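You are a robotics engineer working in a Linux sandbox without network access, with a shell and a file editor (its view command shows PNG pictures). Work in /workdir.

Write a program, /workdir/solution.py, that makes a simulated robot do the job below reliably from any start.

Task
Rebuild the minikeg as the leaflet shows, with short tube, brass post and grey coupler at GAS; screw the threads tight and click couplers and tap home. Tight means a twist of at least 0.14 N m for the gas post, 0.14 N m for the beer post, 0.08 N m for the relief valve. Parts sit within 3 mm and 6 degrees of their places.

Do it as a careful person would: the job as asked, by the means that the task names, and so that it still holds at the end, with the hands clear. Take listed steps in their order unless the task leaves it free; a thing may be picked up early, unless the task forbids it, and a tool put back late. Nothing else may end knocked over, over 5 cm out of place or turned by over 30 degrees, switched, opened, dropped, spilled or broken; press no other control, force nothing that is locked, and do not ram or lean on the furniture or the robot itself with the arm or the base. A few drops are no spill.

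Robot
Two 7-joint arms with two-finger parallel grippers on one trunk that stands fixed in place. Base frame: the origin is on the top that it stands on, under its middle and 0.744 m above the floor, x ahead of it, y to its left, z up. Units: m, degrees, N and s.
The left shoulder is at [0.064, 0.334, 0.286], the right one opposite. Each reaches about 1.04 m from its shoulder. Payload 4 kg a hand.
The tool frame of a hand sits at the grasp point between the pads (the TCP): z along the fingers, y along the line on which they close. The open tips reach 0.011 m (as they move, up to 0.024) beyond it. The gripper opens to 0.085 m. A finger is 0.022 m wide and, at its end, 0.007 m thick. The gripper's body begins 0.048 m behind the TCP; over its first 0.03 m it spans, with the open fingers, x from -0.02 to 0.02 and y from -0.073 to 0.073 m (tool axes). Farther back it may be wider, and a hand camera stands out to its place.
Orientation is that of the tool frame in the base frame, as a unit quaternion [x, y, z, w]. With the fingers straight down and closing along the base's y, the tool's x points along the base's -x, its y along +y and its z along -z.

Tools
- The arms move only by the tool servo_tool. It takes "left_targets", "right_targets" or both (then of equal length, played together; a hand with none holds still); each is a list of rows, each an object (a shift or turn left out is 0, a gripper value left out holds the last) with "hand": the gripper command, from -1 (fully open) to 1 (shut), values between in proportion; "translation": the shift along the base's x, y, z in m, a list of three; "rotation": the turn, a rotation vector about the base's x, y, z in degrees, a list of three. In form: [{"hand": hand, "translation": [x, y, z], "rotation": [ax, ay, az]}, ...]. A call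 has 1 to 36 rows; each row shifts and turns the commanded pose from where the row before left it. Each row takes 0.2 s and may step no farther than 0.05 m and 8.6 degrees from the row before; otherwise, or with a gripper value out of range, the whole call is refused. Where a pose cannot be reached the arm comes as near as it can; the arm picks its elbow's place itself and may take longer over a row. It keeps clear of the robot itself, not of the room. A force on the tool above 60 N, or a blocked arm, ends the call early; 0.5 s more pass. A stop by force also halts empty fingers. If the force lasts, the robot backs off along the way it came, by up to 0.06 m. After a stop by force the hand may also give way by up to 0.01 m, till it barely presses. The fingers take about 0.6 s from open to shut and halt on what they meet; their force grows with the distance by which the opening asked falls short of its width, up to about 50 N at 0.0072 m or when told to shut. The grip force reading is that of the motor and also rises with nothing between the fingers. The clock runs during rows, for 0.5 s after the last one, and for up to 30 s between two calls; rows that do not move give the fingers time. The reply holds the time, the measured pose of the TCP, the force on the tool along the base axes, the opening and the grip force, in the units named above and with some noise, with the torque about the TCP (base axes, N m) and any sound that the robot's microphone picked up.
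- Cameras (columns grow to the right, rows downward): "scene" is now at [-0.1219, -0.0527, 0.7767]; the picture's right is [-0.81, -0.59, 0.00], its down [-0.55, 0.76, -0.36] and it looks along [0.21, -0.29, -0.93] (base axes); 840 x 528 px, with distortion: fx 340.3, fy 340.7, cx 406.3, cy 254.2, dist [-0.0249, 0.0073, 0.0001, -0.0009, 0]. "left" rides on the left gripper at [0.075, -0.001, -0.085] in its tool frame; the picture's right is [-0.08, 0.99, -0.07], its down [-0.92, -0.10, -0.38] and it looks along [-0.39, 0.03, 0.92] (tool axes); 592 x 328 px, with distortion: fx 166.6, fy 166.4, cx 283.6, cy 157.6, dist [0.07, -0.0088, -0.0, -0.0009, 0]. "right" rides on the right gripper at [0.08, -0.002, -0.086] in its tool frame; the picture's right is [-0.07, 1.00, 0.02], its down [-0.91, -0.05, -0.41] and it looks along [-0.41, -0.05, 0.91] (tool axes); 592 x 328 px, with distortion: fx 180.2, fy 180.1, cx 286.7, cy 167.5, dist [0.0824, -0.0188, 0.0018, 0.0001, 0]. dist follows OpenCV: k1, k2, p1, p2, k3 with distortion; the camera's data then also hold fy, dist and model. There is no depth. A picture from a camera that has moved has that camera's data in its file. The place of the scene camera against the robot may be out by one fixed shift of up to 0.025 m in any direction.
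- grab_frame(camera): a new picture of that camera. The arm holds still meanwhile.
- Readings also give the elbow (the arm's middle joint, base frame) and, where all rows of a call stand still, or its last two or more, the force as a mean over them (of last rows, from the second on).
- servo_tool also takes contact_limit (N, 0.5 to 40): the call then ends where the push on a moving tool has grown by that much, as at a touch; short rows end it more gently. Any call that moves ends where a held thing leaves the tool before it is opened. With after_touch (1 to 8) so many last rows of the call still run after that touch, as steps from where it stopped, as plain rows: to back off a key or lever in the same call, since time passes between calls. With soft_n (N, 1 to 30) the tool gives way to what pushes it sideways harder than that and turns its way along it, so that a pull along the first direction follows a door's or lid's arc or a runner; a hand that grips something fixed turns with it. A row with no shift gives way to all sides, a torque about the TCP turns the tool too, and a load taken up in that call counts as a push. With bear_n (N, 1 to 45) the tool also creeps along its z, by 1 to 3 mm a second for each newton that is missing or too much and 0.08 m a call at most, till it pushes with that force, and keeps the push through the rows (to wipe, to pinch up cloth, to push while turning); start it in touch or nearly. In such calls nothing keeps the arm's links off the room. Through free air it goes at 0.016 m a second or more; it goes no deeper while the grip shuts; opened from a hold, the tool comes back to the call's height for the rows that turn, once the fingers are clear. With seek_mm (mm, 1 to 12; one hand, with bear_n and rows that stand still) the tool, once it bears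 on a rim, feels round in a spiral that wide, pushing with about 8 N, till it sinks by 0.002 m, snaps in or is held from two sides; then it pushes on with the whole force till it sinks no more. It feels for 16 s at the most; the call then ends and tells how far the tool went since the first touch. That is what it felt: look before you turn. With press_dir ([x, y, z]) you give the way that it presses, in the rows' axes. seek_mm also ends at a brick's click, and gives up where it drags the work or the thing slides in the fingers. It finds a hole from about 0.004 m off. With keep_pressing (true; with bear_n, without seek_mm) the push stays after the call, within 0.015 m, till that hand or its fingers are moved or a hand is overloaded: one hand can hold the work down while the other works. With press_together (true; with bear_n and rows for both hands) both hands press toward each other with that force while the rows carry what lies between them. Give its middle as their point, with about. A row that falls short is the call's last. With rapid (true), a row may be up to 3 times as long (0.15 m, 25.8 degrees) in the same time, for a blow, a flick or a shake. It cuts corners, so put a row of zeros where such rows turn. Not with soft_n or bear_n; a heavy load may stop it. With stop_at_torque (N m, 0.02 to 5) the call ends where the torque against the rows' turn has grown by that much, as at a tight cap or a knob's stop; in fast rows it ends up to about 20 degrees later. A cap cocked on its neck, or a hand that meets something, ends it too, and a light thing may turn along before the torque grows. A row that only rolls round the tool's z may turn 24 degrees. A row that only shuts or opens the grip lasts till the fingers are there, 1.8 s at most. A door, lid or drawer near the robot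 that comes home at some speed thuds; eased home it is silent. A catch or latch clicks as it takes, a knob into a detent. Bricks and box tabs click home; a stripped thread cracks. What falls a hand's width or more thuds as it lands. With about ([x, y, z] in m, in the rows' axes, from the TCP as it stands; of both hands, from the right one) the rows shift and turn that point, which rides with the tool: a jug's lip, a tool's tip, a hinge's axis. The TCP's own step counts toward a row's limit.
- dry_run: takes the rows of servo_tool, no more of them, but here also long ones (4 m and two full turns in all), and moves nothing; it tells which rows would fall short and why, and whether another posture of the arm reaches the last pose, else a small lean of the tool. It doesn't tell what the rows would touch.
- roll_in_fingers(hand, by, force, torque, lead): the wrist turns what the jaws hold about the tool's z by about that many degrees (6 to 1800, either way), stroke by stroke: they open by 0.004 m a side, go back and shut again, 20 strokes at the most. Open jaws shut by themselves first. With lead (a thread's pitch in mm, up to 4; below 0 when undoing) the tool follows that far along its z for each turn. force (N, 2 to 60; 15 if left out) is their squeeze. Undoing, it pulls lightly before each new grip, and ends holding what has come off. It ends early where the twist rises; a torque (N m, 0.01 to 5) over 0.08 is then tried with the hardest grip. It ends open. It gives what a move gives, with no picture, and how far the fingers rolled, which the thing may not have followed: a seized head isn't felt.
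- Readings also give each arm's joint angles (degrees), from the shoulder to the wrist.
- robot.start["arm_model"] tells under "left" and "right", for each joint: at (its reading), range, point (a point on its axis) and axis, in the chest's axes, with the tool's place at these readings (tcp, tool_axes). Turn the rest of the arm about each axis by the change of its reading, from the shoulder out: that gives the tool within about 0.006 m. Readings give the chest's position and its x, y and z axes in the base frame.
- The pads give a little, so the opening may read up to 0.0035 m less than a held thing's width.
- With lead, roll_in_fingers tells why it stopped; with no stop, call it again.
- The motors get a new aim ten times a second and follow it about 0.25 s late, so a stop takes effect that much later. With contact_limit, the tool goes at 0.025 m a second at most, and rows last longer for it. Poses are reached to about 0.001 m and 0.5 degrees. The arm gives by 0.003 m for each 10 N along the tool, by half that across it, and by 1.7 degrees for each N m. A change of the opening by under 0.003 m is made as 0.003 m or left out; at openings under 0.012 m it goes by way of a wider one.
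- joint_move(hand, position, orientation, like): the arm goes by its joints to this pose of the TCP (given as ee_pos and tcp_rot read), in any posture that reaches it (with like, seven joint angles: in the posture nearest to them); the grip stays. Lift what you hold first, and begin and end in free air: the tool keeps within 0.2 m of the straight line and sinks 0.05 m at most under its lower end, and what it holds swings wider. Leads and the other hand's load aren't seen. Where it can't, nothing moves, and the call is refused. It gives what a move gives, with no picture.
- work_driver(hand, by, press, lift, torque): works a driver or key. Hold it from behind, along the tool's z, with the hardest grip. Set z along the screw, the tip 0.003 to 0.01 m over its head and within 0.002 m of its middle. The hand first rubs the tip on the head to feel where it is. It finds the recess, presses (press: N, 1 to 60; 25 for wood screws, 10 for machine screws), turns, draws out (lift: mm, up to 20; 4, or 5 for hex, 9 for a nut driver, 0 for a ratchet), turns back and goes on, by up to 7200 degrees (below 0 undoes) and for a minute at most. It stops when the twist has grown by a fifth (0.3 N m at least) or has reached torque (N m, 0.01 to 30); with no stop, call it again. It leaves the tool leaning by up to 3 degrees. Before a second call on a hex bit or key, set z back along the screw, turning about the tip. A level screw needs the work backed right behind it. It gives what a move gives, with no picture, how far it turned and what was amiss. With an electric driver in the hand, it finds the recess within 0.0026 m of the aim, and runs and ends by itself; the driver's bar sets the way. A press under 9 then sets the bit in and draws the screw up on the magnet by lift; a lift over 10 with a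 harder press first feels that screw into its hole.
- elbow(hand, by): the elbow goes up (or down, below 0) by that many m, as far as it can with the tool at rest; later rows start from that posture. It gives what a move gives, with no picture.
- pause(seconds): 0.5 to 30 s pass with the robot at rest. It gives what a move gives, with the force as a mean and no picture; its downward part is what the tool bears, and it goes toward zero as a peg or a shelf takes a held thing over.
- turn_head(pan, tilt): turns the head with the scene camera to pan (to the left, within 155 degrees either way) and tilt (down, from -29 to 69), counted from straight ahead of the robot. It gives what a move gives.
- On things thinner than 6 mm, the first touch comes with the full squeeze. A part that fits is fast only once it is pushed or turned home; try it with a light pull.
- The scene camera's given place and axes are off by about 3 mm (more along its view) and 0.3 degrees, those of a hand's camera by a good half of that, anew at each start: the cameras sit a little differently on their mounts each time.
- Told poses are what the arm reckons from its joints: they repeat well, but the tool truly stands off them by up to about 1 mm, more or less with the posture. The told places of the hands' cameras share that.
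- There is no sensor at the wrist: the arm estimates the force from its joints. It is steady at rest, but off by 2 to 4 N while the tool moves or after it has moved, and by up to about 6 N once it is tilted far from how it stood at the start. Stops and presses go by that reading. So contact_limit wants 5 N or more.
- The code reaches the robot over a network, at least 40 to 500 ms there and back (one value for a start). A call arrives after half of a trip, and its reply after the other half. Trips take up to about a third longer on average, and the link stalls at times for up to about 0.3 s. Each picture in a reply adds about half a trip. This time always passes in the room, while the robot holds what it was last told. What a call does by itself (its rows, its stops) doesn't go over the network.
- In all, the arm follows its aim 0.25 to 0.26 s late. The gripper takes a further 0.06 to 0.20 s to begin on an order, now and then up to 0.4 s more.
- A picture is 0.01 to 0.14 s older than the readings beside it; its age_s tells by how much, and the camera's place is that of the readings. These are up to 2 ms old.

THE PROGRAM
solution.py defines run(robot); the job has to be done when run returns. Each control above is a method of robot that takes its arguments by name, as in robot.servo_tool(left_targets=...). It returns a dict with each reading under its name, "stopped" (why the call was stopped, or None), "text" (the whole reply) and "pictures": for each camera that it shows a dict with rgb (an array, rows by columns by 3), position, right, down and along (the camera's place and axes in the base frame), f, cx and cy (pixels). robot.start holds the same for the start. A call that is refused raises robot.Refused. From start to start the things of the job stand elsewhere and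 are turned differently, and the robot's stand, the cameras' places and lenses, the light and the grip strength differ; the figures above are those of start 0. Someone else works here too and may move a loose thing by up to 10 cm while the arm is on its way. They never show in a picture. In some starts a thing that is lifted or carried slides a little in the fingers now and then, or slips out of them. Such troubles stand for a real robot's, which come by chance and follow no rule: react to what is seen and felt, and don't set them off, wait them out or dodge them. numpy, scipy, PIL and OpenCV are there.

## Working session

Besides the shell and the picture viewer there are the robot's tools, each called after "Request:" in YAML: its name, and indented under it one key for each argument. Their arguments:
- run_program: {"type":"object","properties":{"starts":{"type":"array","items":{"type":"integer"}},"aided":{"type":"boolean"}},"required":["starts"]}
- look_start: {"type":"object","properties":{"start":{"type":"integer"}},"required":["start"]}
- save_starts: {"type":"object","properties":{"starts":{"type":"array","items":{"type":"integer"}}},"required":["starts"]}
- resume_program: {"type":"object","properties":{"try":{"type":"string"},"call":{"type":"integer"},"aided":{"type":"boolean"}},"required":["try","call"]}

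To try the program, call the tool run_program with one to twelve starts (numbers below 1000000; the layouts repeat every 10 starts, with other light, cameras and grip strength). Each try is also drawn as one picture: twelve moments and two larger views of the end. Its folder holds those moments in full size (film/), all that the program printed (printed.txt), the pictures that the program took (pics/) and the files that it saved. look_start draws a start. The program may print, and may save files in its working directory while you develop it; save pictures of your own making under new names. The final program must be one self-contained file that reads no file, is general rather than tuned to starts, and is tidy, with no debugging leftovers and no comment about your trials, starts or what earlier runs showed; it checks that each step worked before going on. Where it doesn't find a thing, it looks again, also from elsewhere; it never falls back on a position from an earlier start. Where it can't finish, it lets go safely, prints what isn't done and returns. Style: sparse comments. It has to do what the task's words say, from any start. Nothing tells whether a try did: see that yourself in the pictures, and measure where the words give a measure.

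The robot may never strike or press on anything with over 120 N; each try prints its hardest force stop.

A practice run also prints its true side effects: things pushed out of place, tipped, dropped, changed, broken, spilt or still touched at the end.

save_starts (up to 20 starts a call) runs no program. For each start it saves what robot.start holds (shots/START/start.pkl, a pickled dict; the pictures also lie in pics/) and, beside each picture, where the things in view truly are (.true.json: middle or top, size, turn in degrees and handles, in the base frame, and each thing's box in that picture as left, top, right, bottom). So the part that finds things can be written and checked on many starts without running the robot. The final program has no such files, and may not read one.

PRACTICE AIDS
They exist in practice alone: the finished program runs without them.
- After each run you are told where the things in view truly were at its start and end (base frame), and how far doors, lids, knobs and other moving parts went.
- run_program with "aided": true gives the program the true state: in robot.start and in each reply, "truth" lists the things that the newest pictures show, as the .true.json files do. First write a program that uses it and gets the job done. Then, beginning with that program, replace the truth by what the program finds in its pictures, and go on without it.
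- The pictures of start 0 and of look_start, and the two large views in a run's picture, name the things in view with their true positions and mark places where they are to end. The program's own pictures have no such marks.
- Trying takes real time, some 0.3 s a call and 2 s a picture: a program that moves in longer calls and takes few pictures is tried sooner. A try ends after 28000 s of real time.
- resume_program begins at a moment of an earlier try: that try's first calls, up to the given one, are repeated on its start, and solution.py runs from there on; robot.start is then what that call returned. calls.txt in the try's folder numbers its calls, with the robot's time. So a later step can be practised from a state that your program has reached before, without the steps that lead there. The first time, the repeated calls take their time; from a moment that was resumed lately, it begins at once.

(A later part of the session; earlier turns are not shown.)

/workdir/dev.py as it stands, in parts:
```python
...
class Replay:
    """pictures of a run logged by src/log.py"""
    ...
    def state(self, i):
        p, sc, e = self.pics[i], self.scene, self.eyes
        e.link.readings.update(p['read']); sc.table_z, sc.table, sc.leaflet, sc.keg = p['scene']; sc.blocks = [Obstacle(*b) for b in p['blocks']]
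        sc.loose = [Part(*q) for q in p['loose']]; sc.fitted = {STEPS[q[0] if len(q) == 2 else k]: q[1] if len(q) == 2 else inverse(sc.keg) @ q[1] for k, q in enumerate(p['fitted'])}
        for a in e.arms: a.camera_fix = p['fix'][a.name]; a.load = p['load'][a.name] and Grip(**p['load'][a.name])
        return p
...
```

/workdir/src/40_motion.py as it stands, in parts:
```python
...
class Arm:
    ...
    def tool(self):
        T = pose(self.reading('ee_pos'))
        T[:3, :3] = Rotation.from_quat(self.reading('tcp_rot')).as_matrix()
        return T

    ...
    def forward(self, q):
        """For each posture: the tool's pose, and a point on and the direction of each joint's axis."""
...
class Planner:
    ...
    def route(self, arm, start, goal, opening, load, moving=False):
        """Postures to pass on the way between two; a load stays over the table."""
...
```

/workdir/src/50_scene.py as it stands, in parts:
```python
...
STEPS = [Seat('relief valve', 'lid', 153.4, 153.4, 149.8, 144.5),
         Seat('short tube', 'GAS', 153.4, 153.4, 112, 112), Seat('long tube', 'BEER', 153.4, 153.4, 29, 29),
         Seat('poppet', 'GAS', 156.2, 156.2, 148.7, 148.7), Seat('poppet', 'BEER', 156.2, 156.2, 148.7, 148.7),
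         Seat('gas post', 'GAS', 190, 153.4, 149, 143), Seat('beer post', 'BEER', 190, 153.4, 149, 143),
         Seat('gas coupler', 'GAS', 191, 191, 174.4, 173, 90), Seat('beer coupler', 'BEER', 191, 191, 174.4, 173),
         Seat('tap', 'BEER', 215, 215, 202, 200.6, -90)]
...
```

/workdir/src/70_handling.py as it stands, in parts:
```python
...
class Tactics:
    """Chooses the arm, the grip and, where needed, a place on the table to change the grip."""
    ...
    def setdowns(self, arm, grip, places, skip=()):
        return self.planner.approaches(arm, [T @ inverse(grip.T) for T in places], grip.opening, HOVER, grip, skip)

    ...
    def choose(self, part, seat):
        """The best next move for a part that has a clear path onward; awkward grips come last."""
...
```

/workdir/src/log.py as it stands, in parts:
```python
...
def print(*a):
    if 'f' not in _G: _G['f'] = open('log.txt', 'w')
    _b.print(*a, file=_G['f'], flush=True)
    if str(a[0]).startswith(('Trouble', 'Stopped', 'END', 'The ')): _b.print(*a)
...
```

```bash
cd /workdir; cp -r runs/020_start* data/; for n in 40 44 46; do echo == $n; grep "advance\|lower True\|heard\|press\|spout\|stopped\|False$\|sag ->\|sight_keg False" data/020_start$n/log.txt | sed 's/  */ /g; s/fingers rolled.*asked for//; s/ pic=[0-9]*//' | cut -c1-90 | tr '\n' ';' | sed 's/advance/\n/g'; echo; done
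```

```text
== 40

 t=384 n=167 relief valve lid; sag -> 0.1;
 t=420 n=185 relief valve lid; sag -> 0.3;
 t=465 n=211 relief valve lid; sag -> 0.8; sag -> 0.9; lower True foot [ -0.1 -32.7 150.2] F [ 1.7 -0.6 1. ] n 247; [270 roll_in_fingers]  | sum 1407.0 q7 -46 open 29.7 at [ 262. -299.6 176.9] F [-0.2 -1.1;
 t=683 n=273 short tube GAS; sag -> 1.5; sag -> 1.4;
 t=718 n=300 long tube BEER; sag -> -0.4; sag -> -0.8;
 t=768 n=332 poppet GAS; sag -> -0.6; sag -> -3.8;
 t=814 n=361 poppet BEER; sag -> -0.0; sag -> 0.6;
 t=849 n=386 gas post GAS; sag -> -1.9;
 t=884 n=406 gas post GAS; sag -> 0.2; sag -> 0.5; shows_seated -> poppet GAS False; shows_seated -> poppet GAS False; sag -> 0.2; lower True foot [-58.5 0.2 148.9] F [ 0.8 -1.5 2.5] n 439; [462 roll_in_fingers]  | sum 1407.0 q7 -12 open 39.3 at [ 233.1 -359.3 168.8] F [ 0.6 -0.; shows_seated -> poppet BEER False;
 t=1090 n=467 beer post BEER; sag -> 1.3;
 t=1120 n=484 beer post BEER; sag -> -1.8;
 t=1164 n=508 beer post BEER; sag -> -0.3; sag -> 0.3; shows_seated -> poppet BEER False; shows_seated -> poppet BEER False; sag -> 0.2; lower True foot [ 58.2 0.1 148.7] F [-0.7 -1.9 1.8] n 539; [562 roll_in_fingers]  | sum 1407.0 q7 -90 open 39.3 at [ 226.2 -242.9 169.8] F [ 1. -0.7;
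 t=1366 n=565 gas coupler GAS; sag -> -2.4;
 t=1404 n=585 gas coupler GAS; sag -> 0.2; sag -> -0.2; lower True foot [-58.1 -0.4 174.7] F [-0.5 -0.9 0.7] n 615; press t=1450 n=615 z 209.1; [620 servo_tool] heard: snap; pressed give 6.6 z 207.9 F [-3.1 0. 17.2]; spout_error -> -0.1 true-mine [-0.5 -0.4 -0.6] tilt 0/0 yaw 179;
 t=1467 n=629 beer coupler BEER; sag -> 0.6;
 t=1496 n=647 beer coupler BEER; sag -> -1.4;
 t=1540 n=673 beer coupler BEER; sag -> 0.9; sag -> 1.3; lower True foot [ 57.4 0.3 187.9] F [ 0.3 -1.5 0.4] n 699; lower True foot [ 57.8 -1.2 188.9] F [ 0. -0.5 -0.1] n 706; lower True foot [ 58.7 -0.6 189.4] F [-0.1 -0.7 -1. ] n 713; lower True foot [ 58.5 0.2 188.9] F [ 0.4 -1.9 -0.2] n 720; lower True foot [ 57.6 0.7 174.4] F [-0.8 -1.4 0.5] n 735; press t=1617 n=735 z 208.8; [747 servo_tool] heard: snap; pressed give 13.2 z 203.7 F [-5.9 -6.3 36.1];
 t=1635 n=752 tap BEER; sag -> -0.1; sag -> 0.3; press t=1673 n=777 z 242.2; [785 servo_tool] heard: snap; pressed give 11.0 z 240.2 F [-5.5 -3.4 29. ]; spout_error -> -0.6 true-mine [-0.6 -1.2 -0.7] tilt 0/0 yaw 1;
== 44

 t=420 n=173 relief valve lid; sag -> -0.9;
 t=459 n=194 relief valve lid; sag -> 1.0; sag -> 1.1; lower True foot [ -0.5 -32.5 150. ] F [-1.1 3.6 -0.1] n 224; [247 roll_in_fingers]  | sum 1408.0 q7 -38 open 29.2 at [ 257. -246.2 177.9] F [-2.1 -0.3;
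 t=658 n=250 short tube GAS; sag -> -4.2; sag -> -2.6;
 t=708 n=282 long tube BEER; sag -> 0.5; sag -> 1.2;
 t=750 n=310 poppet GAS; sag -> 1.1; sag -> 0.9; shows_seated -> long tube BEER False;
 t=784 n=336 poppet BEER; sag -> 2.0; sag -> 1.5; shows_seated -> poppet GAS False;
 t=820 n=363 gas post GAS; sag -> -1.0;
 t=858 n=380 gas post GAS; sag -> 1.4; sag -> 1.8; lower True foot [-58.5 -0.1 154.4] F [ 0.6 -2. 2.2] n 403; lower True foot [-59.6 0.4 154.4] F [-1. -1.5 2.1] n 409; lower True foot [-59.8 -0.8 154.4] F [ 1.2 -1.9 2.3] n 415; lower True foot [-59.1 -1.4 154.3] F [ 0.7 -1.4 2.9] n 421; lower True foot [-57.5 -0.8 149.2] F [ 1.6 -1.1 2.9] n 430; [453 roll_in_fingers]  | sum 1407.0 q7 -38 open 39.3 at [ 324.9 -240.3 169.7] F [ 1.9 -2.; shows_seated -> poppet BEER False; shows_seated -> poppet BEER False;
 t=1082 n=460 beer post BEER; sag -> -1.5;
 t=1120 n=480 beer post BEER; sag -> 0.8; sag -> 1.3; lower True foot [ 58.6 0.6 149.1] F [-1.3 -1.2 2.9] n 506; [529 roll_in_fingers]  | sum 1408.0 q7 -40 open 39.3 at [ 227.6 -306.1 169.4] F [ 0. -0.2;
 t=1315 n=532 gas coupler GAS; sag -> -1.5;
 t=1353 n=552 gas coupler GAS; sag -> 0.8; sag -> 0.7; lower True foot [-58.3 0.1 175.3] F [ 1. -0.1 -0.4] n 586; press t=1406 n=586 z 209.2; [593 servo_tool] heard: snap; pressed give 9.3 z 207.6 F [-4.3 -2.9 22.6]; spout_error -> -8.4 true-mine [-1.3 -0.4 -0.1] tilt 0/0 yaw 175; spout_error -> -2.5 true-mine [ 0.1 0.3 -0.1] tilt 0/0 yaw -177;
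 t=1449 n=614 beer coupler BEER; sag -> -0.7;
 t=1479 n=632 beer coupler BEER; sag -> -2.3;
 t=1517 n=655 beer coupler BEER; sag -> 0.7; sag -> 1.8; lower True foot [ 58.1 0. 188.6] F [ 0.2 -1. -0.5] n 681; lower True foot [ 57.4 0.7 189.1] F [-0.2 -1.3 2.1] n 688; lower True foot [ 56.9 -0.3 189.8] F [ 2.1 -1. -0.8] n 695; lower True foot [ 57.5 -1. 189.4] F [ 0.4 -3.3 0.9] n 702; lower True foot [ 58.6 -0. 175. ] F [ 0.5 -2. 0.5] n 715; press t=1592 n=715 z 208.9; [720 servo_tool] heard: snap; pressed give 6.7 z 207.8 F [-3.8 -4.8 18.4];
 t=1602 n=725 tap BEER; sag -> 0.1; sag -> 1.1; lower True foot [ 57.8 -1. 202.1] F [-2.2 1.2 -0.1] n 752; press t=1648 n=752 z 242.5; [758 servo_tool] heard: snap; pressed give 7.3 z 240.5 F [-6.5 -1.6 18.6]; spout_error -> -3.4 true-mine [ 2.2 1.2 -0.2] tilt 0/0 yaw -7;
== 46

 t=405 n=168 relief valve lid; sag -> 1.0;
 t=436 n=185 relief valve lid; sag -> -0.2;
 t=482 n=211 relief valve lid; sag -> 0.5; sag -> 1.2; lower True foot [ -0.1 -32.5 149.9] F [-1.8 -0.4 0.4] n 238; [261 roll_in_fingers]  | sum 1407.0 q7 -66 open 29.3 at [ 269.2 -262.3 176.2] F [-2.1 -0.;
 t=668 n=264 short tube GAS; sag -> 0.5; sag -> 0.3;
 t=700 n=292 long tube BEER; sag -> 0.6; sag -> -0.1;
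 t=736 n=320 poppet GAS; sag -> -1.3; sag -> -3.8;
 t=765 n=344 poppet BEER; sag -> 0.4; sag -> -4.2; lower True foot [ 57.9 0.3 149.4] F [-2. 0.3 0.6] n 366;
 t=794 n=369 gas post GAS; sag -> 2.2;
 t=824 n=386 gas post GAS; sag -> 0.8; sag -> 0.6; shows_seated -> poppet GAS False; shows_seated -> poppet GAS False; shows_seated -> poppet BEER False; sag -> 3.1; lower True foot [-57.8 -0.3 149.5] F [-0.5 -0.1 4.9] n 432; [455 roll_in_fingers]  | sum 1408.0 q7 59 open 39.1 at [ 245.4 -324. 172.2] F [-0.5 -0.8 ; shows_seated -> poppet BEER False;
 t=1062 n=461 beer post BEER; sag -> -1.4;
 t=1097 n=479 beer post BEER; sag -> 1.3; sag -> 1.3; shows_seated -> poppet BEER False; shows_seated -> poppet BEER False; sag -> 1.0; lower True foot [ 57.7 -0.1 148.8] F [-2.5 -0.2 0.9] n 515; [538 roll_in_fingers]  | sum 1407.0 q7 -7 open 39.1 at [ 228.8 -208.8 169.1] F [-1.9 0.1 ;
 t=1300 n=541 gas coupler GAS; sag -> 0.9;
 t=1330 n=560 gas coupler GAS; sag -> -0.0; [573 servo_tool] stopped in row 4 (right hand): the held thing left the tool; the command;
 t=1352 n=574 gas coupler GAS; sag -> -1.5;
 t=1405 n=605 gas coupler GAS; sag -> -0.4; sag -> -0.6; press t=1459 n=637 z 207.7; [643 servo_tool] heard: snap; pressed give 8.7 z 206.4 F [-6.4 -0.9 25.6]; spout_error -> -0.9 true-mine [-0.1 0.4 0.3] tilt 0/0 yaw 179;
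 t=1475 n=652 beer coupler BEER; sag -> -0.7;
 t=1510 n=673 beer coupler BEER; sag -> 0.5; sag -> 0.4; lower True foot [ 57.7 0.1 187. ] F [-1.5 -1.4 0.1] n 699; lower True foot [ 57.4 -0.5 187.4] F [-2. -0.2 -0.7] n 707; lower True foot [ 58.6 -0.6 187.7] F [-1.4 -0.6 4.7] n 715; lower True foot [ 58.6 0.4 187.6] F [ 0.2 -2.1 1.8] n 723; press t=1579 n=736 z 207.1; [743 servo_tool] heard: snap; pressed give 9.9 z 205.8 F [-4.6 -9.1 27.8];
 t=1591 n=748 tap BEER; sag -> 0.3; sag -> 1.2; lower True foot [ 57.9 -0.4 202.1] F [-1. -1.3 0.3] n 773; press t=1626 n=773 z 242.0; [780 servo_tool] heard: snap; pressed give 9.4 z 240.5 F [-5.7 -6.9 25.2]; spout_error -> -6.6 true-mine [ 0.2 -2.5 -0.8] tilt 0/0 yaw -5; spout_error -> -0.3 true-mine [ 0.3 -0.5 -0.8] tilt 0/0 yaw 1;
```

```bash
cd /workdir && grep -v "examine" data/020_start43/log.txt | cut -c1-170 | head -50
```

```text
calibrate t=19 n=11 pic=3 
    touch_boss -> 0.2 seen -0.3
  calibrate -> [219.5 -75.2   0.2] -103.0 true [0.22, -0.076] -0.001 -103.0 [-0.1  0.7  0. ] [-0.1  0.  -0. ] [-1.6  2.3  0.4] [-0.   0.1  0.1]
busy_sites t=212 n=108 pic=28 [219.5 -75.2   0.2] 0.51 ['relief valve', 'short tube', 'long tube', 'poppet', 'poppet', 'gas post', 'beer post', 'gas coupler', 'beer coupl
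  busy_sites -> [1.15, 1.15, 1.15, 1.15, 1.15, 1.15, 1.15, 1.15, 1.15, 1.15, 1.15, 1.15, 1.07]
  busy_sites t=516 n=221 pic=59 [173.7 227.3   0.2] 0.16 ['poppet']
    busy_sites -> [1.15, 1.09, 1.0, 0.95]
advance t=521 n=226 pic=61 relief valve lid
  pick t=521 n=226 pic=61 relief valve right slant 90 open 36 q [ 71.  45.   0.  97.  -4.  47. -14.]
    confirm t=532 n=228 pic=61 
      confirm -> moved [-0.1 -0.6  0. ] true-mine [ 0.7 -0.3 -1.4] tilt 90/90
      load truth relief valve pic 63 open 28.8 true-mine [ 0.1 -0.4  2.3] tilt 90/90
      sag -> 1.3
  set_down t=539 n=234 pic=63 
advance t=554 n=245 pic=63 relief valve lid
  pick t=572 n=254 pic=65 relief valve right slant 60 open 34 q [  4.  48.   0. 103. -23.  56. -22.]
    confirm t=589 n=261 pic=65 
      confirm -> moved [0.9 0.  0. ] true-mine [-0.  -0.7 -0.9] tilt 90/90
      load truth relief valve pic 67 open 19.6 true-mine [1.3 0.4 0.9] tilt 90/90
      sag -> -0.5
  set_down t=596 n=267 pic=67 
Trouble with the relief valve: joint_move was refused: it found no way there; nothing moved
recover t=596 n=268 pic=67 
  set_down t=598 n=269 pic=67 
advance t=608 n=278 pic=67 relief valve lid
  pick t=625 n=287 pic=69 relief valve right slant 60 open 34 q [  4.  48.   0. 103. -23.  56. -23.]
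    confirm t=641 n=294 pic=69 
      confirm -> moved [ 0.7 -0.2  0. ] true-mine [ 0.3 -1.3 -1. ] tilt 90/90
      load truth relief valve pic 71 open 20.0 true-mine [1.9 0.9 0.8] tilt 90/90
      sag -> -0.4
  set_down t=648 n=300 pic=71 
Trouble with the relief valve: joint_move was refused: it found no way there; nothing moved
recover t=648 n=301 pic=71 
  set_down t=650 n=302 pic=71 
advance t=660 n=311 pic=71 relief valve lid
  pick t=679 n=321 pic=73 relief valve right slant 60 open 34 q [  4.  48.   0. 103. -22.  56. -22.]
    confirm t=696 n=328 pic=73 
      confirm -> moved [0.8 0.1 0. ] true-mine [ 0.3 -0.8 -1.1] tilt 90/90
      load truth relief valve pic 75 open 20.0 true-mine [2.  0.7 1.2] tilt 90/90
      sag -> -1.2
  set_down t=703 n=334 pic=75 
Trouble with the relief valve: joint_move was refused: it found no way there; nothing moved
recover t=703 n=335 pic=75 
  set_down t=704 n=336 pic=75 
advance t=715 n=345 pic=75 relief valve lid
  pick t=735 n=355 pic=77 relief valve right slant 60 open 34 q [  4.  48.   0. 103. -22.  56. -22.]
    confirm t=752 n=362 pic=77 
      confirm -> moved [ 1.1 -0.2 -0. ] true-mine [-0.  -0.6 -1.5] tilt 90/90
      load truth relief valve pic 79 open 20.0 true-mine [1.1 0.9 1.6] tilt 90/90
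      sag -> -0.6
```

```bash
cd /workdir && cat > t22.py <<'E'
from dev import *
R=Replay('data/020_start43'); p=R.state(65); e=R.eyes; sc=R.scene; T=Tactics(e.planner); arm=e.arms[1]
calls={c[0]:c for c in R.rec['calls']}
print([(q.kind,q.middle) for q in sc.loose])
e.link.readings.update(calls[253][4]); part=[q for q in sc.loose if q.kind=='relief valve'][0]
m=T.choose(part,STEPS[0]); print(m.grip.slant,np.degrees(m.way.posture))
R.state(66); e.link.readings.update(calls[267][4]); 
ways=T.setdowns(arm,arm.load,m.places)
for w in ways[:3]:
    path=e.planner.route(arm,arm.joints,w.hover,arm.opening,arm.load,True); print(np.degrees(path).round(), arm.forward(path)[0][:,:3,3])
print(np.degrees(e.arms[0].joints), e.arms[0].tool[:3,3])
for n in range(254,262): print(n,calls[n][1],np.round(calls[n][2].get('like',0)),calls[n][4].get('right_joint angles'))
E
python3 t22.py; sed -n 266,271p data/020_start43/calls.txt | cut -c1-400; grep -h "beer coupler" -A1 data/020_start4[046]/log.txt | grep -v advance | grep "tilt 0/0\|tilt 1/0" | cut -c1-150
```

```text
[('long tube', array([ 0.22, -0.33,  0.07])), ('poppet', array([ 0.25, -0.38,  0.05])), ('tap', array([ 0.28, -0.44,  0.06])), ('beer coupler', array([ 0.13, -0.26,  0.02])), ('beer post', array([ 0.01, -0.16,  0.01])), ('gas post', array([0.03, 0.1 , 0.01])), ('gas coupler', array([0.01, 0.22, 0.02])), ('short tube', array([0.14, 0.27, 0.02])), ('poppet', array([0.17, 0.23, 0.01])), ('relief valve', array([ 0.39, -0.2 ,  0.01]))]
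60.00000000000001 [  4.25  47.56   0.   103.05 -22.77  55.55 -22.32]
[[  5.  40.  -0. 101. -20.  65. -26.]
 [-26.  60.   0.  81. -52.  81. 145.]] [[ 0.4  -0.2   0.1 ]
 [ 0.57 -0.3   0.1 ]]
[[   5.   40.   -0.  101.  -20.   65.  -26.]
 [  37.   61.   30.   87.   16.   80. -139.]] [[ 0.4  -0.2   0.1 ]
 [ 0.43 -0.38  0.1 ]]
[[   5.   40.   -0.  101.  -20.   65.  -26.]
 [  51.   47.   30.  111.   36.   61. -142.]
 [  51.   54.   30.  111.   34.   55. -145.]] [[ 0.4  -0.2   0.1 ]
 [ 0.43 -0.38  0.15]
 [ 0.43 -0.38  0.1 ]]
[-55.1   3.2   5.2  93.4  -0.4  83.6   0.5] [0.23 0.62 0.36]
254 grab_frame 0 None
255 servo_tool 0 [-57.3, 3.2, 3.0, 93.5, -0.4, 83.4, -29.7]
256 joint_move [48. 33. -0. 64. 13. 96. 26.] [-57.3, 3.2, 3.0, 93.5, -0.4, 83.4, -29.7]
257 joint_move [ 29.   3.  -0.  83.   6. 105.   2.] [-57.3, 3.2, 3.0, 93.5, -0.4, 83.4, -29.7]
258 joint_move [-15.   3.  -0.  88.   3.  94.   1.] [-57.3, 3.2, 3.0, 93.5, -0.4, 83.4, -29.7]
259 joint_move [-60.   3.   0.  93.   0.  83.  -0.] [-57.3, 3.2, 3.0, 93.5, -0.4, 83.4, -29.7]
260 joint_move [-27.  21.   2.  98. -11.  74. -28.] [-26.8, 21.6, 1.1, 97.4, -10.5, 74.1, -28.2]
261 joint_move [  4.  39.   0. 102. -21.  64. -26.] [4.3, 39.7, -0.1, 101.4, -20.6, 64.6, -26.3]
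266 594.9 s grab_frame
267 596.4 s servo_tool
268 597.6 s servo_tool
269 598.8 s joint_move
270 601.9 s servo_tool
271 602.6 s servo_tool
      examine -> beer coupler [ 235.9 -780.8   17.2] tilt 0 share 0.73 ev 218 true-mine [ 0.1 -0.2 -0.2] tilt 0/0
      load truth beer coupler pic 128 open 28.8 true-mine [ 0.3 -0.8  0.8] tilt 0/0
      load truth beer coupler pic 129 open 28.8 true-mine [-0.2  0.3  0.3] tilt 0/0
      load truth beer coupler pic 130 open 28.8 true-mine [-0.2  0.3  0.3] tilt 0/0
      examine -> beer coupler [334.1 228.3  17.5] tilt 0 share 0.74 ev 254 true-mine [-1.1 -0.3 -0.5] tilt 0/0
      load truth beer coupler pic 125 open 28.7 true-mine [ 0.4 -0.5  0.7] tilt 0/0
      load truth beer coupler pic 126 open 28.7 true-mine [ 0.7 -0.3  1.4] tilt 0/0
      load truth beer coupler pic 127 open 28.7 true-mine [ 0.7 -0.3  1.4] tilt 0/0
      examine -> beer coupler [348.9 119.1  15.9] tilt 0 share 0.75 ev 257 true-mine [0.1 0.9 0.1] tilt 0/0
      load truth beer coupler pic 134 open 28.9 true-mine [-0.1 -0.3 -1. ] tilt 0/0
      load truth beer coupler pic 135 open 28.9 true-mine [-0.  -0.3 -0.4] tilt 0/0
      load truth beer coupler pic 136 open 28.9 true-mine [-0.  -0.3 -0.4] tilt 0/0
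```

```bash
cd /workdir; ls; wc -l src/*.py
```

```text
__pycache__
calls.py
camfix.pkl
crop.py
data
dev.py
ed.py
fits.pkl
fits0.pkl
fits1.pkl
headfix.pkl
mk.sh
o0.txt
o1.txt
o2.txt
p1.py
pics
runs
shots
slides.py
solution.py
src
src_019
start0
t1.py
t10.py
t11.py
t12.py
t13.py
t14.py
t15.py
t16.py
t17.py
t18.py
t19.py
t2.py
t20.py
t21.py
t22.py
t23.py
t24.py
t25.py
t26.py
t27.py
t3.py
t4.py
t5.py
t6.py
t7.py
t8.py
t9.py
v
   157 src/10_geometry.py
    82 src/20_parts.py
   212 src/30_vision.py
   431 src/40_motion.py
   223 src/50_scene.py
    72 src/55_match.py
   172 src/56_room.py
   303 src/60_survey.py
   194 src/70_handling.py
   216 src/80_assembly.py
    18 src/90_run.py
    67 src/base0.py
    12 src/e1.py
    26 src/e2.py
    27 src/e3.py
    39 src/e4.py
    26 src/e5.py
    51 src/kin0.py
   104 src/log.py
    31 src/rec.py
   104 src/x0.py
    23 src/x1.py
  2590 total
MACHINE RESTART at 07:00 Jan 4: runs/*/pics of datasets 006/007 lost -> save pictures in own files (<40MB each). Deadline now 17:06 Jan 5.
Exp 010: tubes (flange grip, drop 5mm) and poppets (stem grip) went in fine; tube middles keg z 134 / 93, poppet middle 170 (foot ~149, touch force at 148.6). Replay on resume is NOT exact (valve was lost in replay).
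Exp 011: posts touch at foot 149; roll_in_fingers has ~60 s limit -> stopped None means NOT tight, call again. state runs/011_start26/'state_beer post_in.pkl' call 425.
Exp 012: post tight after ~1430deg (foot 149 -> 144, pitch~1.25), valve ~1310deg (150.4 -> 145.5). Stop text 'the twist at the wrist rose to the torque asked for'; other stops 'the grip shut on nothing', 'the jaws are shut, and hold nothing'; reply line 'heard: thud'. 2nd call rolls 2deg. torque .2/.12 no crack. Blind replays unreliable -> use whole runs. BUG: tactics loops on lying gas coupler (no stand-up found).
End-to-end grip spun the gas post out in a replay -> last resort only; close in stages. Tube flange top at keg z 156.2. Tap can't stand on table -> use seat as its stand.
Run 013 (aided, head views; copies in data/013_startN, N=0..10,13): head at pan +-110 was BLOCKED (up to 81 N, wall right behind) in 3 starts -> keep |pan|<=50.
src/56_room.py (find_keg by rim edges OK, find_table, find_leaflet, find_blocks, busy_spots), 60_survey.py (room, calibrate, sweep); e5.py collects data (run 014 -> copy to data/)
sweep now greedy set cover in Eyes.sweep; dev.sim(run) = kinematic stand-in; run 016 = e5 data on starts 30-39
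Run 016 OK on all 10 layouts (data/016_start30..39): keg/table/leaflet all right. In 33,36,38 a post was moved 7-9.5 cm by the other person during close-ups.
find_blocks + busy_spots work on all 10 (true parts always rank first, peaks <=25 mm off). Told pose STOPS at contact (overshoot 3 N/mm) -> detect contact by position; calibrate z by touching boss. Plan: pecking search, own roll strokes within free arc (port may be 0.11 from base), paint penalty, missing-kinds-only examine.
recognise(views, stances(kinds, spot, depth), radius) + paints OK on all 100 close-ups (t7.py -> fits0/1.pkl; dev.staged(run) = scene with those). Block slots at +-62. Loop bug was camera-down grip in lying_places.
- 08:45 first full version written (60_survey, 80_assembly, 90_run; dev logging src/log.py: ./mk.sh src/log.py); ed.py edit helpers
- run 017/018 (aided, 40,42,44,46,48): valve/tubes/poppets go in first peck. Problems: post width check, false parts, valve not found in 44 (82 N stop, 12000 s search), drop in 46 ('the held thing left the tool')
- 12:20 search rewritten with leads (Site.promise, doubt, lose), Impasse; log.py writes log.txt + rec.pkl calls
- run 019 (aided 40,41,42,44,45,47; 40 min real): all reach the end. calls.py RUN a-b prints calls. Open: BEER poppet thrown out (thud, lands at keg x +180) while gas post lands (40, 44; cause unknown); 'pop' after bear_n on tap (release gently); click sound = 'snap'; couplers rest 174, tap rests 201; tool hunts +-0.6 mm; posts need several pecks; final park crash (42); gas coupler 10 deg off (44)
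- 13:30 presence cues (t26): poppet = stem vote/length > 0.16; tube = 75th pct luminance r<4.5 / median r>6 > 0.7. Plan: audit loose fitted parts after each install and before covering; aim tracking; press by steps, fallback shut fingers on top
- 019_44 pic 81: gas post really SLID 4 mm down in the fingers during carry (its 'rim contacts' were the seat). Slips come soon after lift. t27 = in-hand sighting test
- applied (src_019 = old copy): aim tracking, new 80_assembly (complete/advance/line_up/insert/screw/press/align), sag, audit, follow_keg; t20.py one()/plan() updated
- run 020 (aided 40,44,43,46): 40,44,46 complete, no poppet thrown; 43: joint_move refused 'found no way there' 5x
```

```bash
cd /workdir; cat src/10_geometry.py src/20_parts.py
```

```text
"""Rebuilds the minikeg: relief valve, dip tubes, poppets, posts, couplers and tap."""
from collections import Counter
from contextlib import suppress
from copy import copy
from dataclasses import dataclass, replace
from functools import cached_property
from itertools import islice

import cv2
import numpy as np
from scipy.sparse.csgraph import dijkstra
from scipy.spatial.transform import Rotation

MM = 0.001
UP = np.array([0.0, 0.0, 1.0])


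class Trouble(Exception):
    """A step did not work out, but may be tried again."""


class Impasse(Exception):
    """The job cannot go on."""


# ---------------------------------------------------------------- geometry

def unit(v):
    v = np.asarray(v, float)
    return v / np.linalg.norm(v, axis=-1, keepdims=True)


def pose(at=(0, 0, 0), turn=(0, 0, 0)):
    """4x4 transform from a position and a rotation vector in radians."""
    T = np.eye(4)
    T[:3, :3] = cv2.Rodrigues(np.asarray(turn, float))[0]
    T[:3, 3] = at
    return T


def spin(axis, degrees):
    return pose(turn=np.radians(degrees) * np.eye(3)['xyz'.index(axis)])


def raised(T, height):
    return pose(height * UP) @ T


def apply(T, points):
    return np.asarray(points, float) @ T[:3, :3].T + T[:3, 3]


def inverse(T):
    return np.linalg.inv(T)


def turn_between(A, B):
    """Rotation vector that takes the orientation of A to that of B."""
    return Rotation.from_matrix(B[:3, :3] @ A[:3, :3].T).as_rotvec()


def degrees_between(a, b):
    return np.degrees(np.arccos(np.clip(np.dot(unit(a), unit(b)), -1, 1)))


def angle_about(axis, a, b):
    """Radians from a to b round an axis that is square to both."""
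    return np.arctan2((np.cross(a, b) * axis).sum(-1), (a * b).sum(-1))


def heading(v):
    return np.degrees(np.arctan2(v[1], v[0]))


def flat_distance(a, b):
    return np.linalg.norm(np.asarray(a)[..., :2] - np.asarray(b)[..., :2], axis=-1)


class Solid:
    """Convex body turned from a profile of (height, radius) pairs in mm."""

    def __init__(self, profile, paint='steel', sides=28, place=np.eye(4), stretch=(1, 1), weight=1.0):
        height, radius = np.array(profile, float).T * MM
        angle = (np.arange(sides) + 0.5) * 2 * np.pi / sides
        radius = radius / np.cos(np.pi / sides) ** (1 if sides < 8 else 0.5)
        ring = np.stack([np.outer(radius, np.cos(angle)) * stretch[0], np.outer(radius, np.sin(angle)) * stretch[1],
                         np.repeat(height[:, None], sides, 1)], -1)
        ring = apply(place, ring)
        after = np.roll(ring, -1, 1)
        normals = unit(np.cross(after[:-1] - ring[:-1], ring[1:] - ring[:-1])).reshape(-1, 3)
        self.normals = np.vstack([normals, -place[:3, 2], place[:3, 2]])
        anchors = np.vstack([ring[:-1].reshape(-1, 3), ring[0, 0], ring[-1, 0]])
        self.offsets = (self.normals * anchors).sum(1)
        face = np.arange(len(normals)).reshape(-1, sides)
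        below = np.vstack([np.full(sides, len(normals)), face])
        above = np.vstack([face, np.full(sides, len(normals) + 1)])
        self.starts = np.vstack([ring.reshape(-1, 3), ring[:-1].reshape(-1, 3)])
        self.ends = np.vstack([after.reshape(-1, 3), ring[1:].reshape(-1, 3)])
        self.left = np.concatenate([below.ravel(), np.roll(face, 1, 1).ravel()])
        self.right = np.concatenate([above.ravel(), face.ravel()])
        self.sharp = (self.normals[self.left] * self.normals[self.right]).sum(1) < 0.75
        self.corners = ring.reshape(-1, 3)
        self.middle = self.corners.mean(0)
        self.paint, self.weight = paint, weight

    def moved(self, T):
        other = copy(self)
        other.starts, other.ends, other.corners, other.middle = (apply(T, p) for p in (self.starts, self.ends, self.corners, self.middle))
        other.normals = self.normals @ T[:3, :3].T
        other.offsets = self.offsets + other.normals @ T[:3, 3]
        return other

    def crossing(self, eye, points):
        """Where the lines from the eye (0) through the points (1) enter the solid; inf if they miss it."""
        rate = (points - eye) @ self.normals.T
        with np.errstate(divide='ignore', invalid='ignore'):
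            t = (self.offsets - self.normals @ eye) / rate
        enter = np.where(rate < 0, t, -np.inf).max(1)
        leave = np.where(rate > 0, t, np.inf).min(1)
        return np.where((enter < leave) & (leave > 0), enter, np.inf)


def box(low, high, **more):
    low, high = np.array(low, float), np.array(high, float)
    centre = pose((low + high) / 2 * [MM, MM, 0])
    place = more.pop('place', np.eye(4)) @ centre
    return Solid([(low[2], 1), (high[2], 1)], sides=4, stretch=(high - low)[:2] / 2, place=place, **more)


def hole(height, radius, **more):
    return Solid([(height - 0.05, radius), (height + 0.05, radius)], 'hole', **more)


def outline(solids, eye, spacing):
    """Visible edges of a body: points, directions, weights, and whether each borders on the background."""
    found = []
    for index, s in enumerate(solids):
        facing = s.normals @ eye > s.offsets
        rim = facing[s.left] != facing[s.right]
        shown = np.flatnonzero(rim | (facing[s.left] & s.sharp))
        span = s.ends[shown] - s.starts[shown]
        seen = np.linalg.norm(np.cross(span, unit(s.starts[shown] - eye)), axis=1)
        count = np.ceil(seen / spacing + 1e-9).astype(int)
        edge = np.repeat(np.arange(len(shown)), count)
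        along = (np.arange(len(edge)) - (np.cumsum(count) - count)[edge] + 0.5) / count[edge]
        found.append(np.column_stack([s.starts[shown][edge] + along[:, None] * span[edge], unit(span)[edge],
                                      (seen / count)[edge] * s.weight, rim[shown][edge], np.full(len(edge), index)]))
    found = np.vstack(found)
    found = found[found[:, 6] > 0.02 * spacing]
    points, owner = found[:, :3], found[:, 8]
    nearest = np.full(len(points), np.inf)
    for index, s in enumerate(solids):
        others = owner != index
        nearest[others] = np.minimum(nearest[others], s.crossing(eye, points[others]))
    keep = nearest > 1 - 1e-5
    outer = (found[:, 7] > 0) & np.isinf(nearest)
    return points[keep], found[keep, 3:6], found[keep, 6], outer[keep]


# ---------------------------------------------------------------- the kit (sizes in mm, origin at a part's foot)

def post(paint):
    return [Solid([(0, 13), (26, 13)], paint, sides=6), Solid([(26, 12.7), (29, 12.6), (29.6, 11.2)], paint, weight=0.5),
            Solid([(29.6, 7.6), (46.7, 7.6), (48, 6.3)], paint), hole(0, 9.8), hole(48, 4.1)]


def coupler(paint):
    return [Solid([(0, 14.4), (38.6, 14.4), (42, 11.9)], paint), Solid([(3, 16.5), (10.2, 16.5)], paint), hole(0, 10.2)]


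def tube(length):
    return [Solid([(length - 1.3, 8), (length, 8)]), Solid([(0, 4.3), (length - 1.3, 4.3)]), hole(length, 3.5)]


def pipe(start, end, radius, **more):
    """A steel pipe between two points (x, z)."""
    out, up = np.subtract(end, start)
    place = pose([start[0] * MM, 0, start[1] * MM]) @ spin('y', np.degrees(np.arctan2(out, up)))
    return Solid([(0, radius), (np.hypot(out, up), radius)], place=place, **more)


SHAPES = {
    'relief valve': [Solid([(8.8, 10), (26, 10), (27, 9)], 'red'), Solid([(0, 4.3), (8.8, 4.3)], 'brass', weight=1.5),
                     Solid([(27, 2.2), (29, 2.2)], 'pin', weight=0.5)],
    'short tube': tube(44),
    'long tube': tube(127),
    'poppet': [Solid([(7.5, 5.9), (20, 6.1)]), Solid([(20, 2.9), (39.5, 2.9), (41, 1.8)]), Solid([(0, 2.8), (7.5, 2.8)], weight=0.5)],
    'gas post': post('brass'),
    'beer post': post('steel'),
    'gas coupler': coupler('grey') + [pipe((14.3, 30), (35.5, 30), 3.6, weight=1.5)],
    'beer coupler': coupler('black') + [hole(42, 5.5)],
    'tap': [Solid([(15, 9.9), (38.7, 9.9), (41, 7.5)]), Solid([(41, 4), (69.4, 7), (73, 5.5)], 'blue'),
            Solid([(0, 5), (15, 5)], weight=0.3), pipe((9.8, 30.3), (39.7, 30.3), 3.5), pipe((39.7, 30.3), (46, 21), 3.5, weight=0.5)],
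}

POSTS = ('gas post', 'beer post')
LENGTH = {kind: max(s.corners[:, 2].max() for s in solids if s.paint != 'hole') for kind, solids in SHAPES.items()}

# How a part can rest: its tilt, its roll about its own axis, and the turn after which it looks the same.
RESTS = {
    'relief valve': [(90, 0, 360), (0, 0, 0), (180, 0, 0)],
    'short tube': [(0, 0, 0), (84.6, 0, 360), (180, 0, 0)],
    'long tube': [(88.2, 0, 360), (0, 0, 0)],
    'poppet': [(0, 0, 0), (90, 0, 360)],
    'gas post': [(90, 0, 360), (0, 0, 60), (180, 0, 60)],
    'beer post': [(90, 0, 360), (0, 0, 60), (180, 0, 60)],
    'gas coupler': [(93.5, 73, 360), (93.5, -73, 360), (0, 0, 360), (180, 0, 360)],
    'beer coupler': [(93.9, 0, 360), (0, 0, 0), (180, 0, 0)],
    'tap': [(90, 82, 360), (90, -82, 360), (0, 0, 360)],
}


def resting(kind, tilt, roll):
    """Pose of a part that rests on z = 0 with its middle over the origin."""
    T = spin('y', tilt) @ spin('z', roll) @ pose([0, 0, -LENGTH[kind] / 2])
    return raised(T, -min(apply(T, s.corners)[:, 2].min() for s in SHAPES[kind] if s.paint != 'hole'))


# How deep a part may stand in a block's hole.
SINKS = {'relief valve': 8.8 * MM, 'short tube': 42 * MM, 'long tube': 125 * MM, 'poppet': 7.5 * MM, 'tap': 15 * MM}

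PORTS = {'GAS': np.array([-58, 0, 0]) * MM, 'BEER': np.array([58, 0, 0]) * MM, 'lid': np.array([0, -32, 0]) * MM}


def port(name, paint):
    place = pose(PORTS[name])
    return [Solid([(141.4, 16), (142.2, 16)], paint, place=place),
            Solid([(142.2, 9.15), (152.3, 9.15), (153.4, 8)], place=place, weight=0.3), hole(152, 5.3, place=place)]


KEG_RADIUS, KEG_TOP, BOSS_TOP = 96 * MM, 142 * MM, 153.4
KEG_PORTS = port('GAS', 'red') + port('BEER', 'blue')
KEG_BODY = [Solid([(9, 94.5), (123, 94.5), (141.2, 83)], sides=48, weight=0.3), Solid([(0, 96), (9, 96)], 'black', 48, weight=0.3)]
KEG_LID = [Solid([(141.2, 1), (142, 1)], stretch=(32, 56), weight=0.3), hole(152, 5, place=pose(PORTS['lid']))]
KEG = KEG_BODY + KEG_PORTS + KEG_LID

TABLE = np.array([0.75, 1.4])
LEAFLET = [box([-1, -210, 0], [0, 210, 305], place=spin('y', -30)), box([-193, -210, 0], [-2, 210, 1])]
BLOCKS = np.array([[190, 60, 40], [190, 60, 20], [190, 20, 60], [190, 40, 60]]) * MM
```

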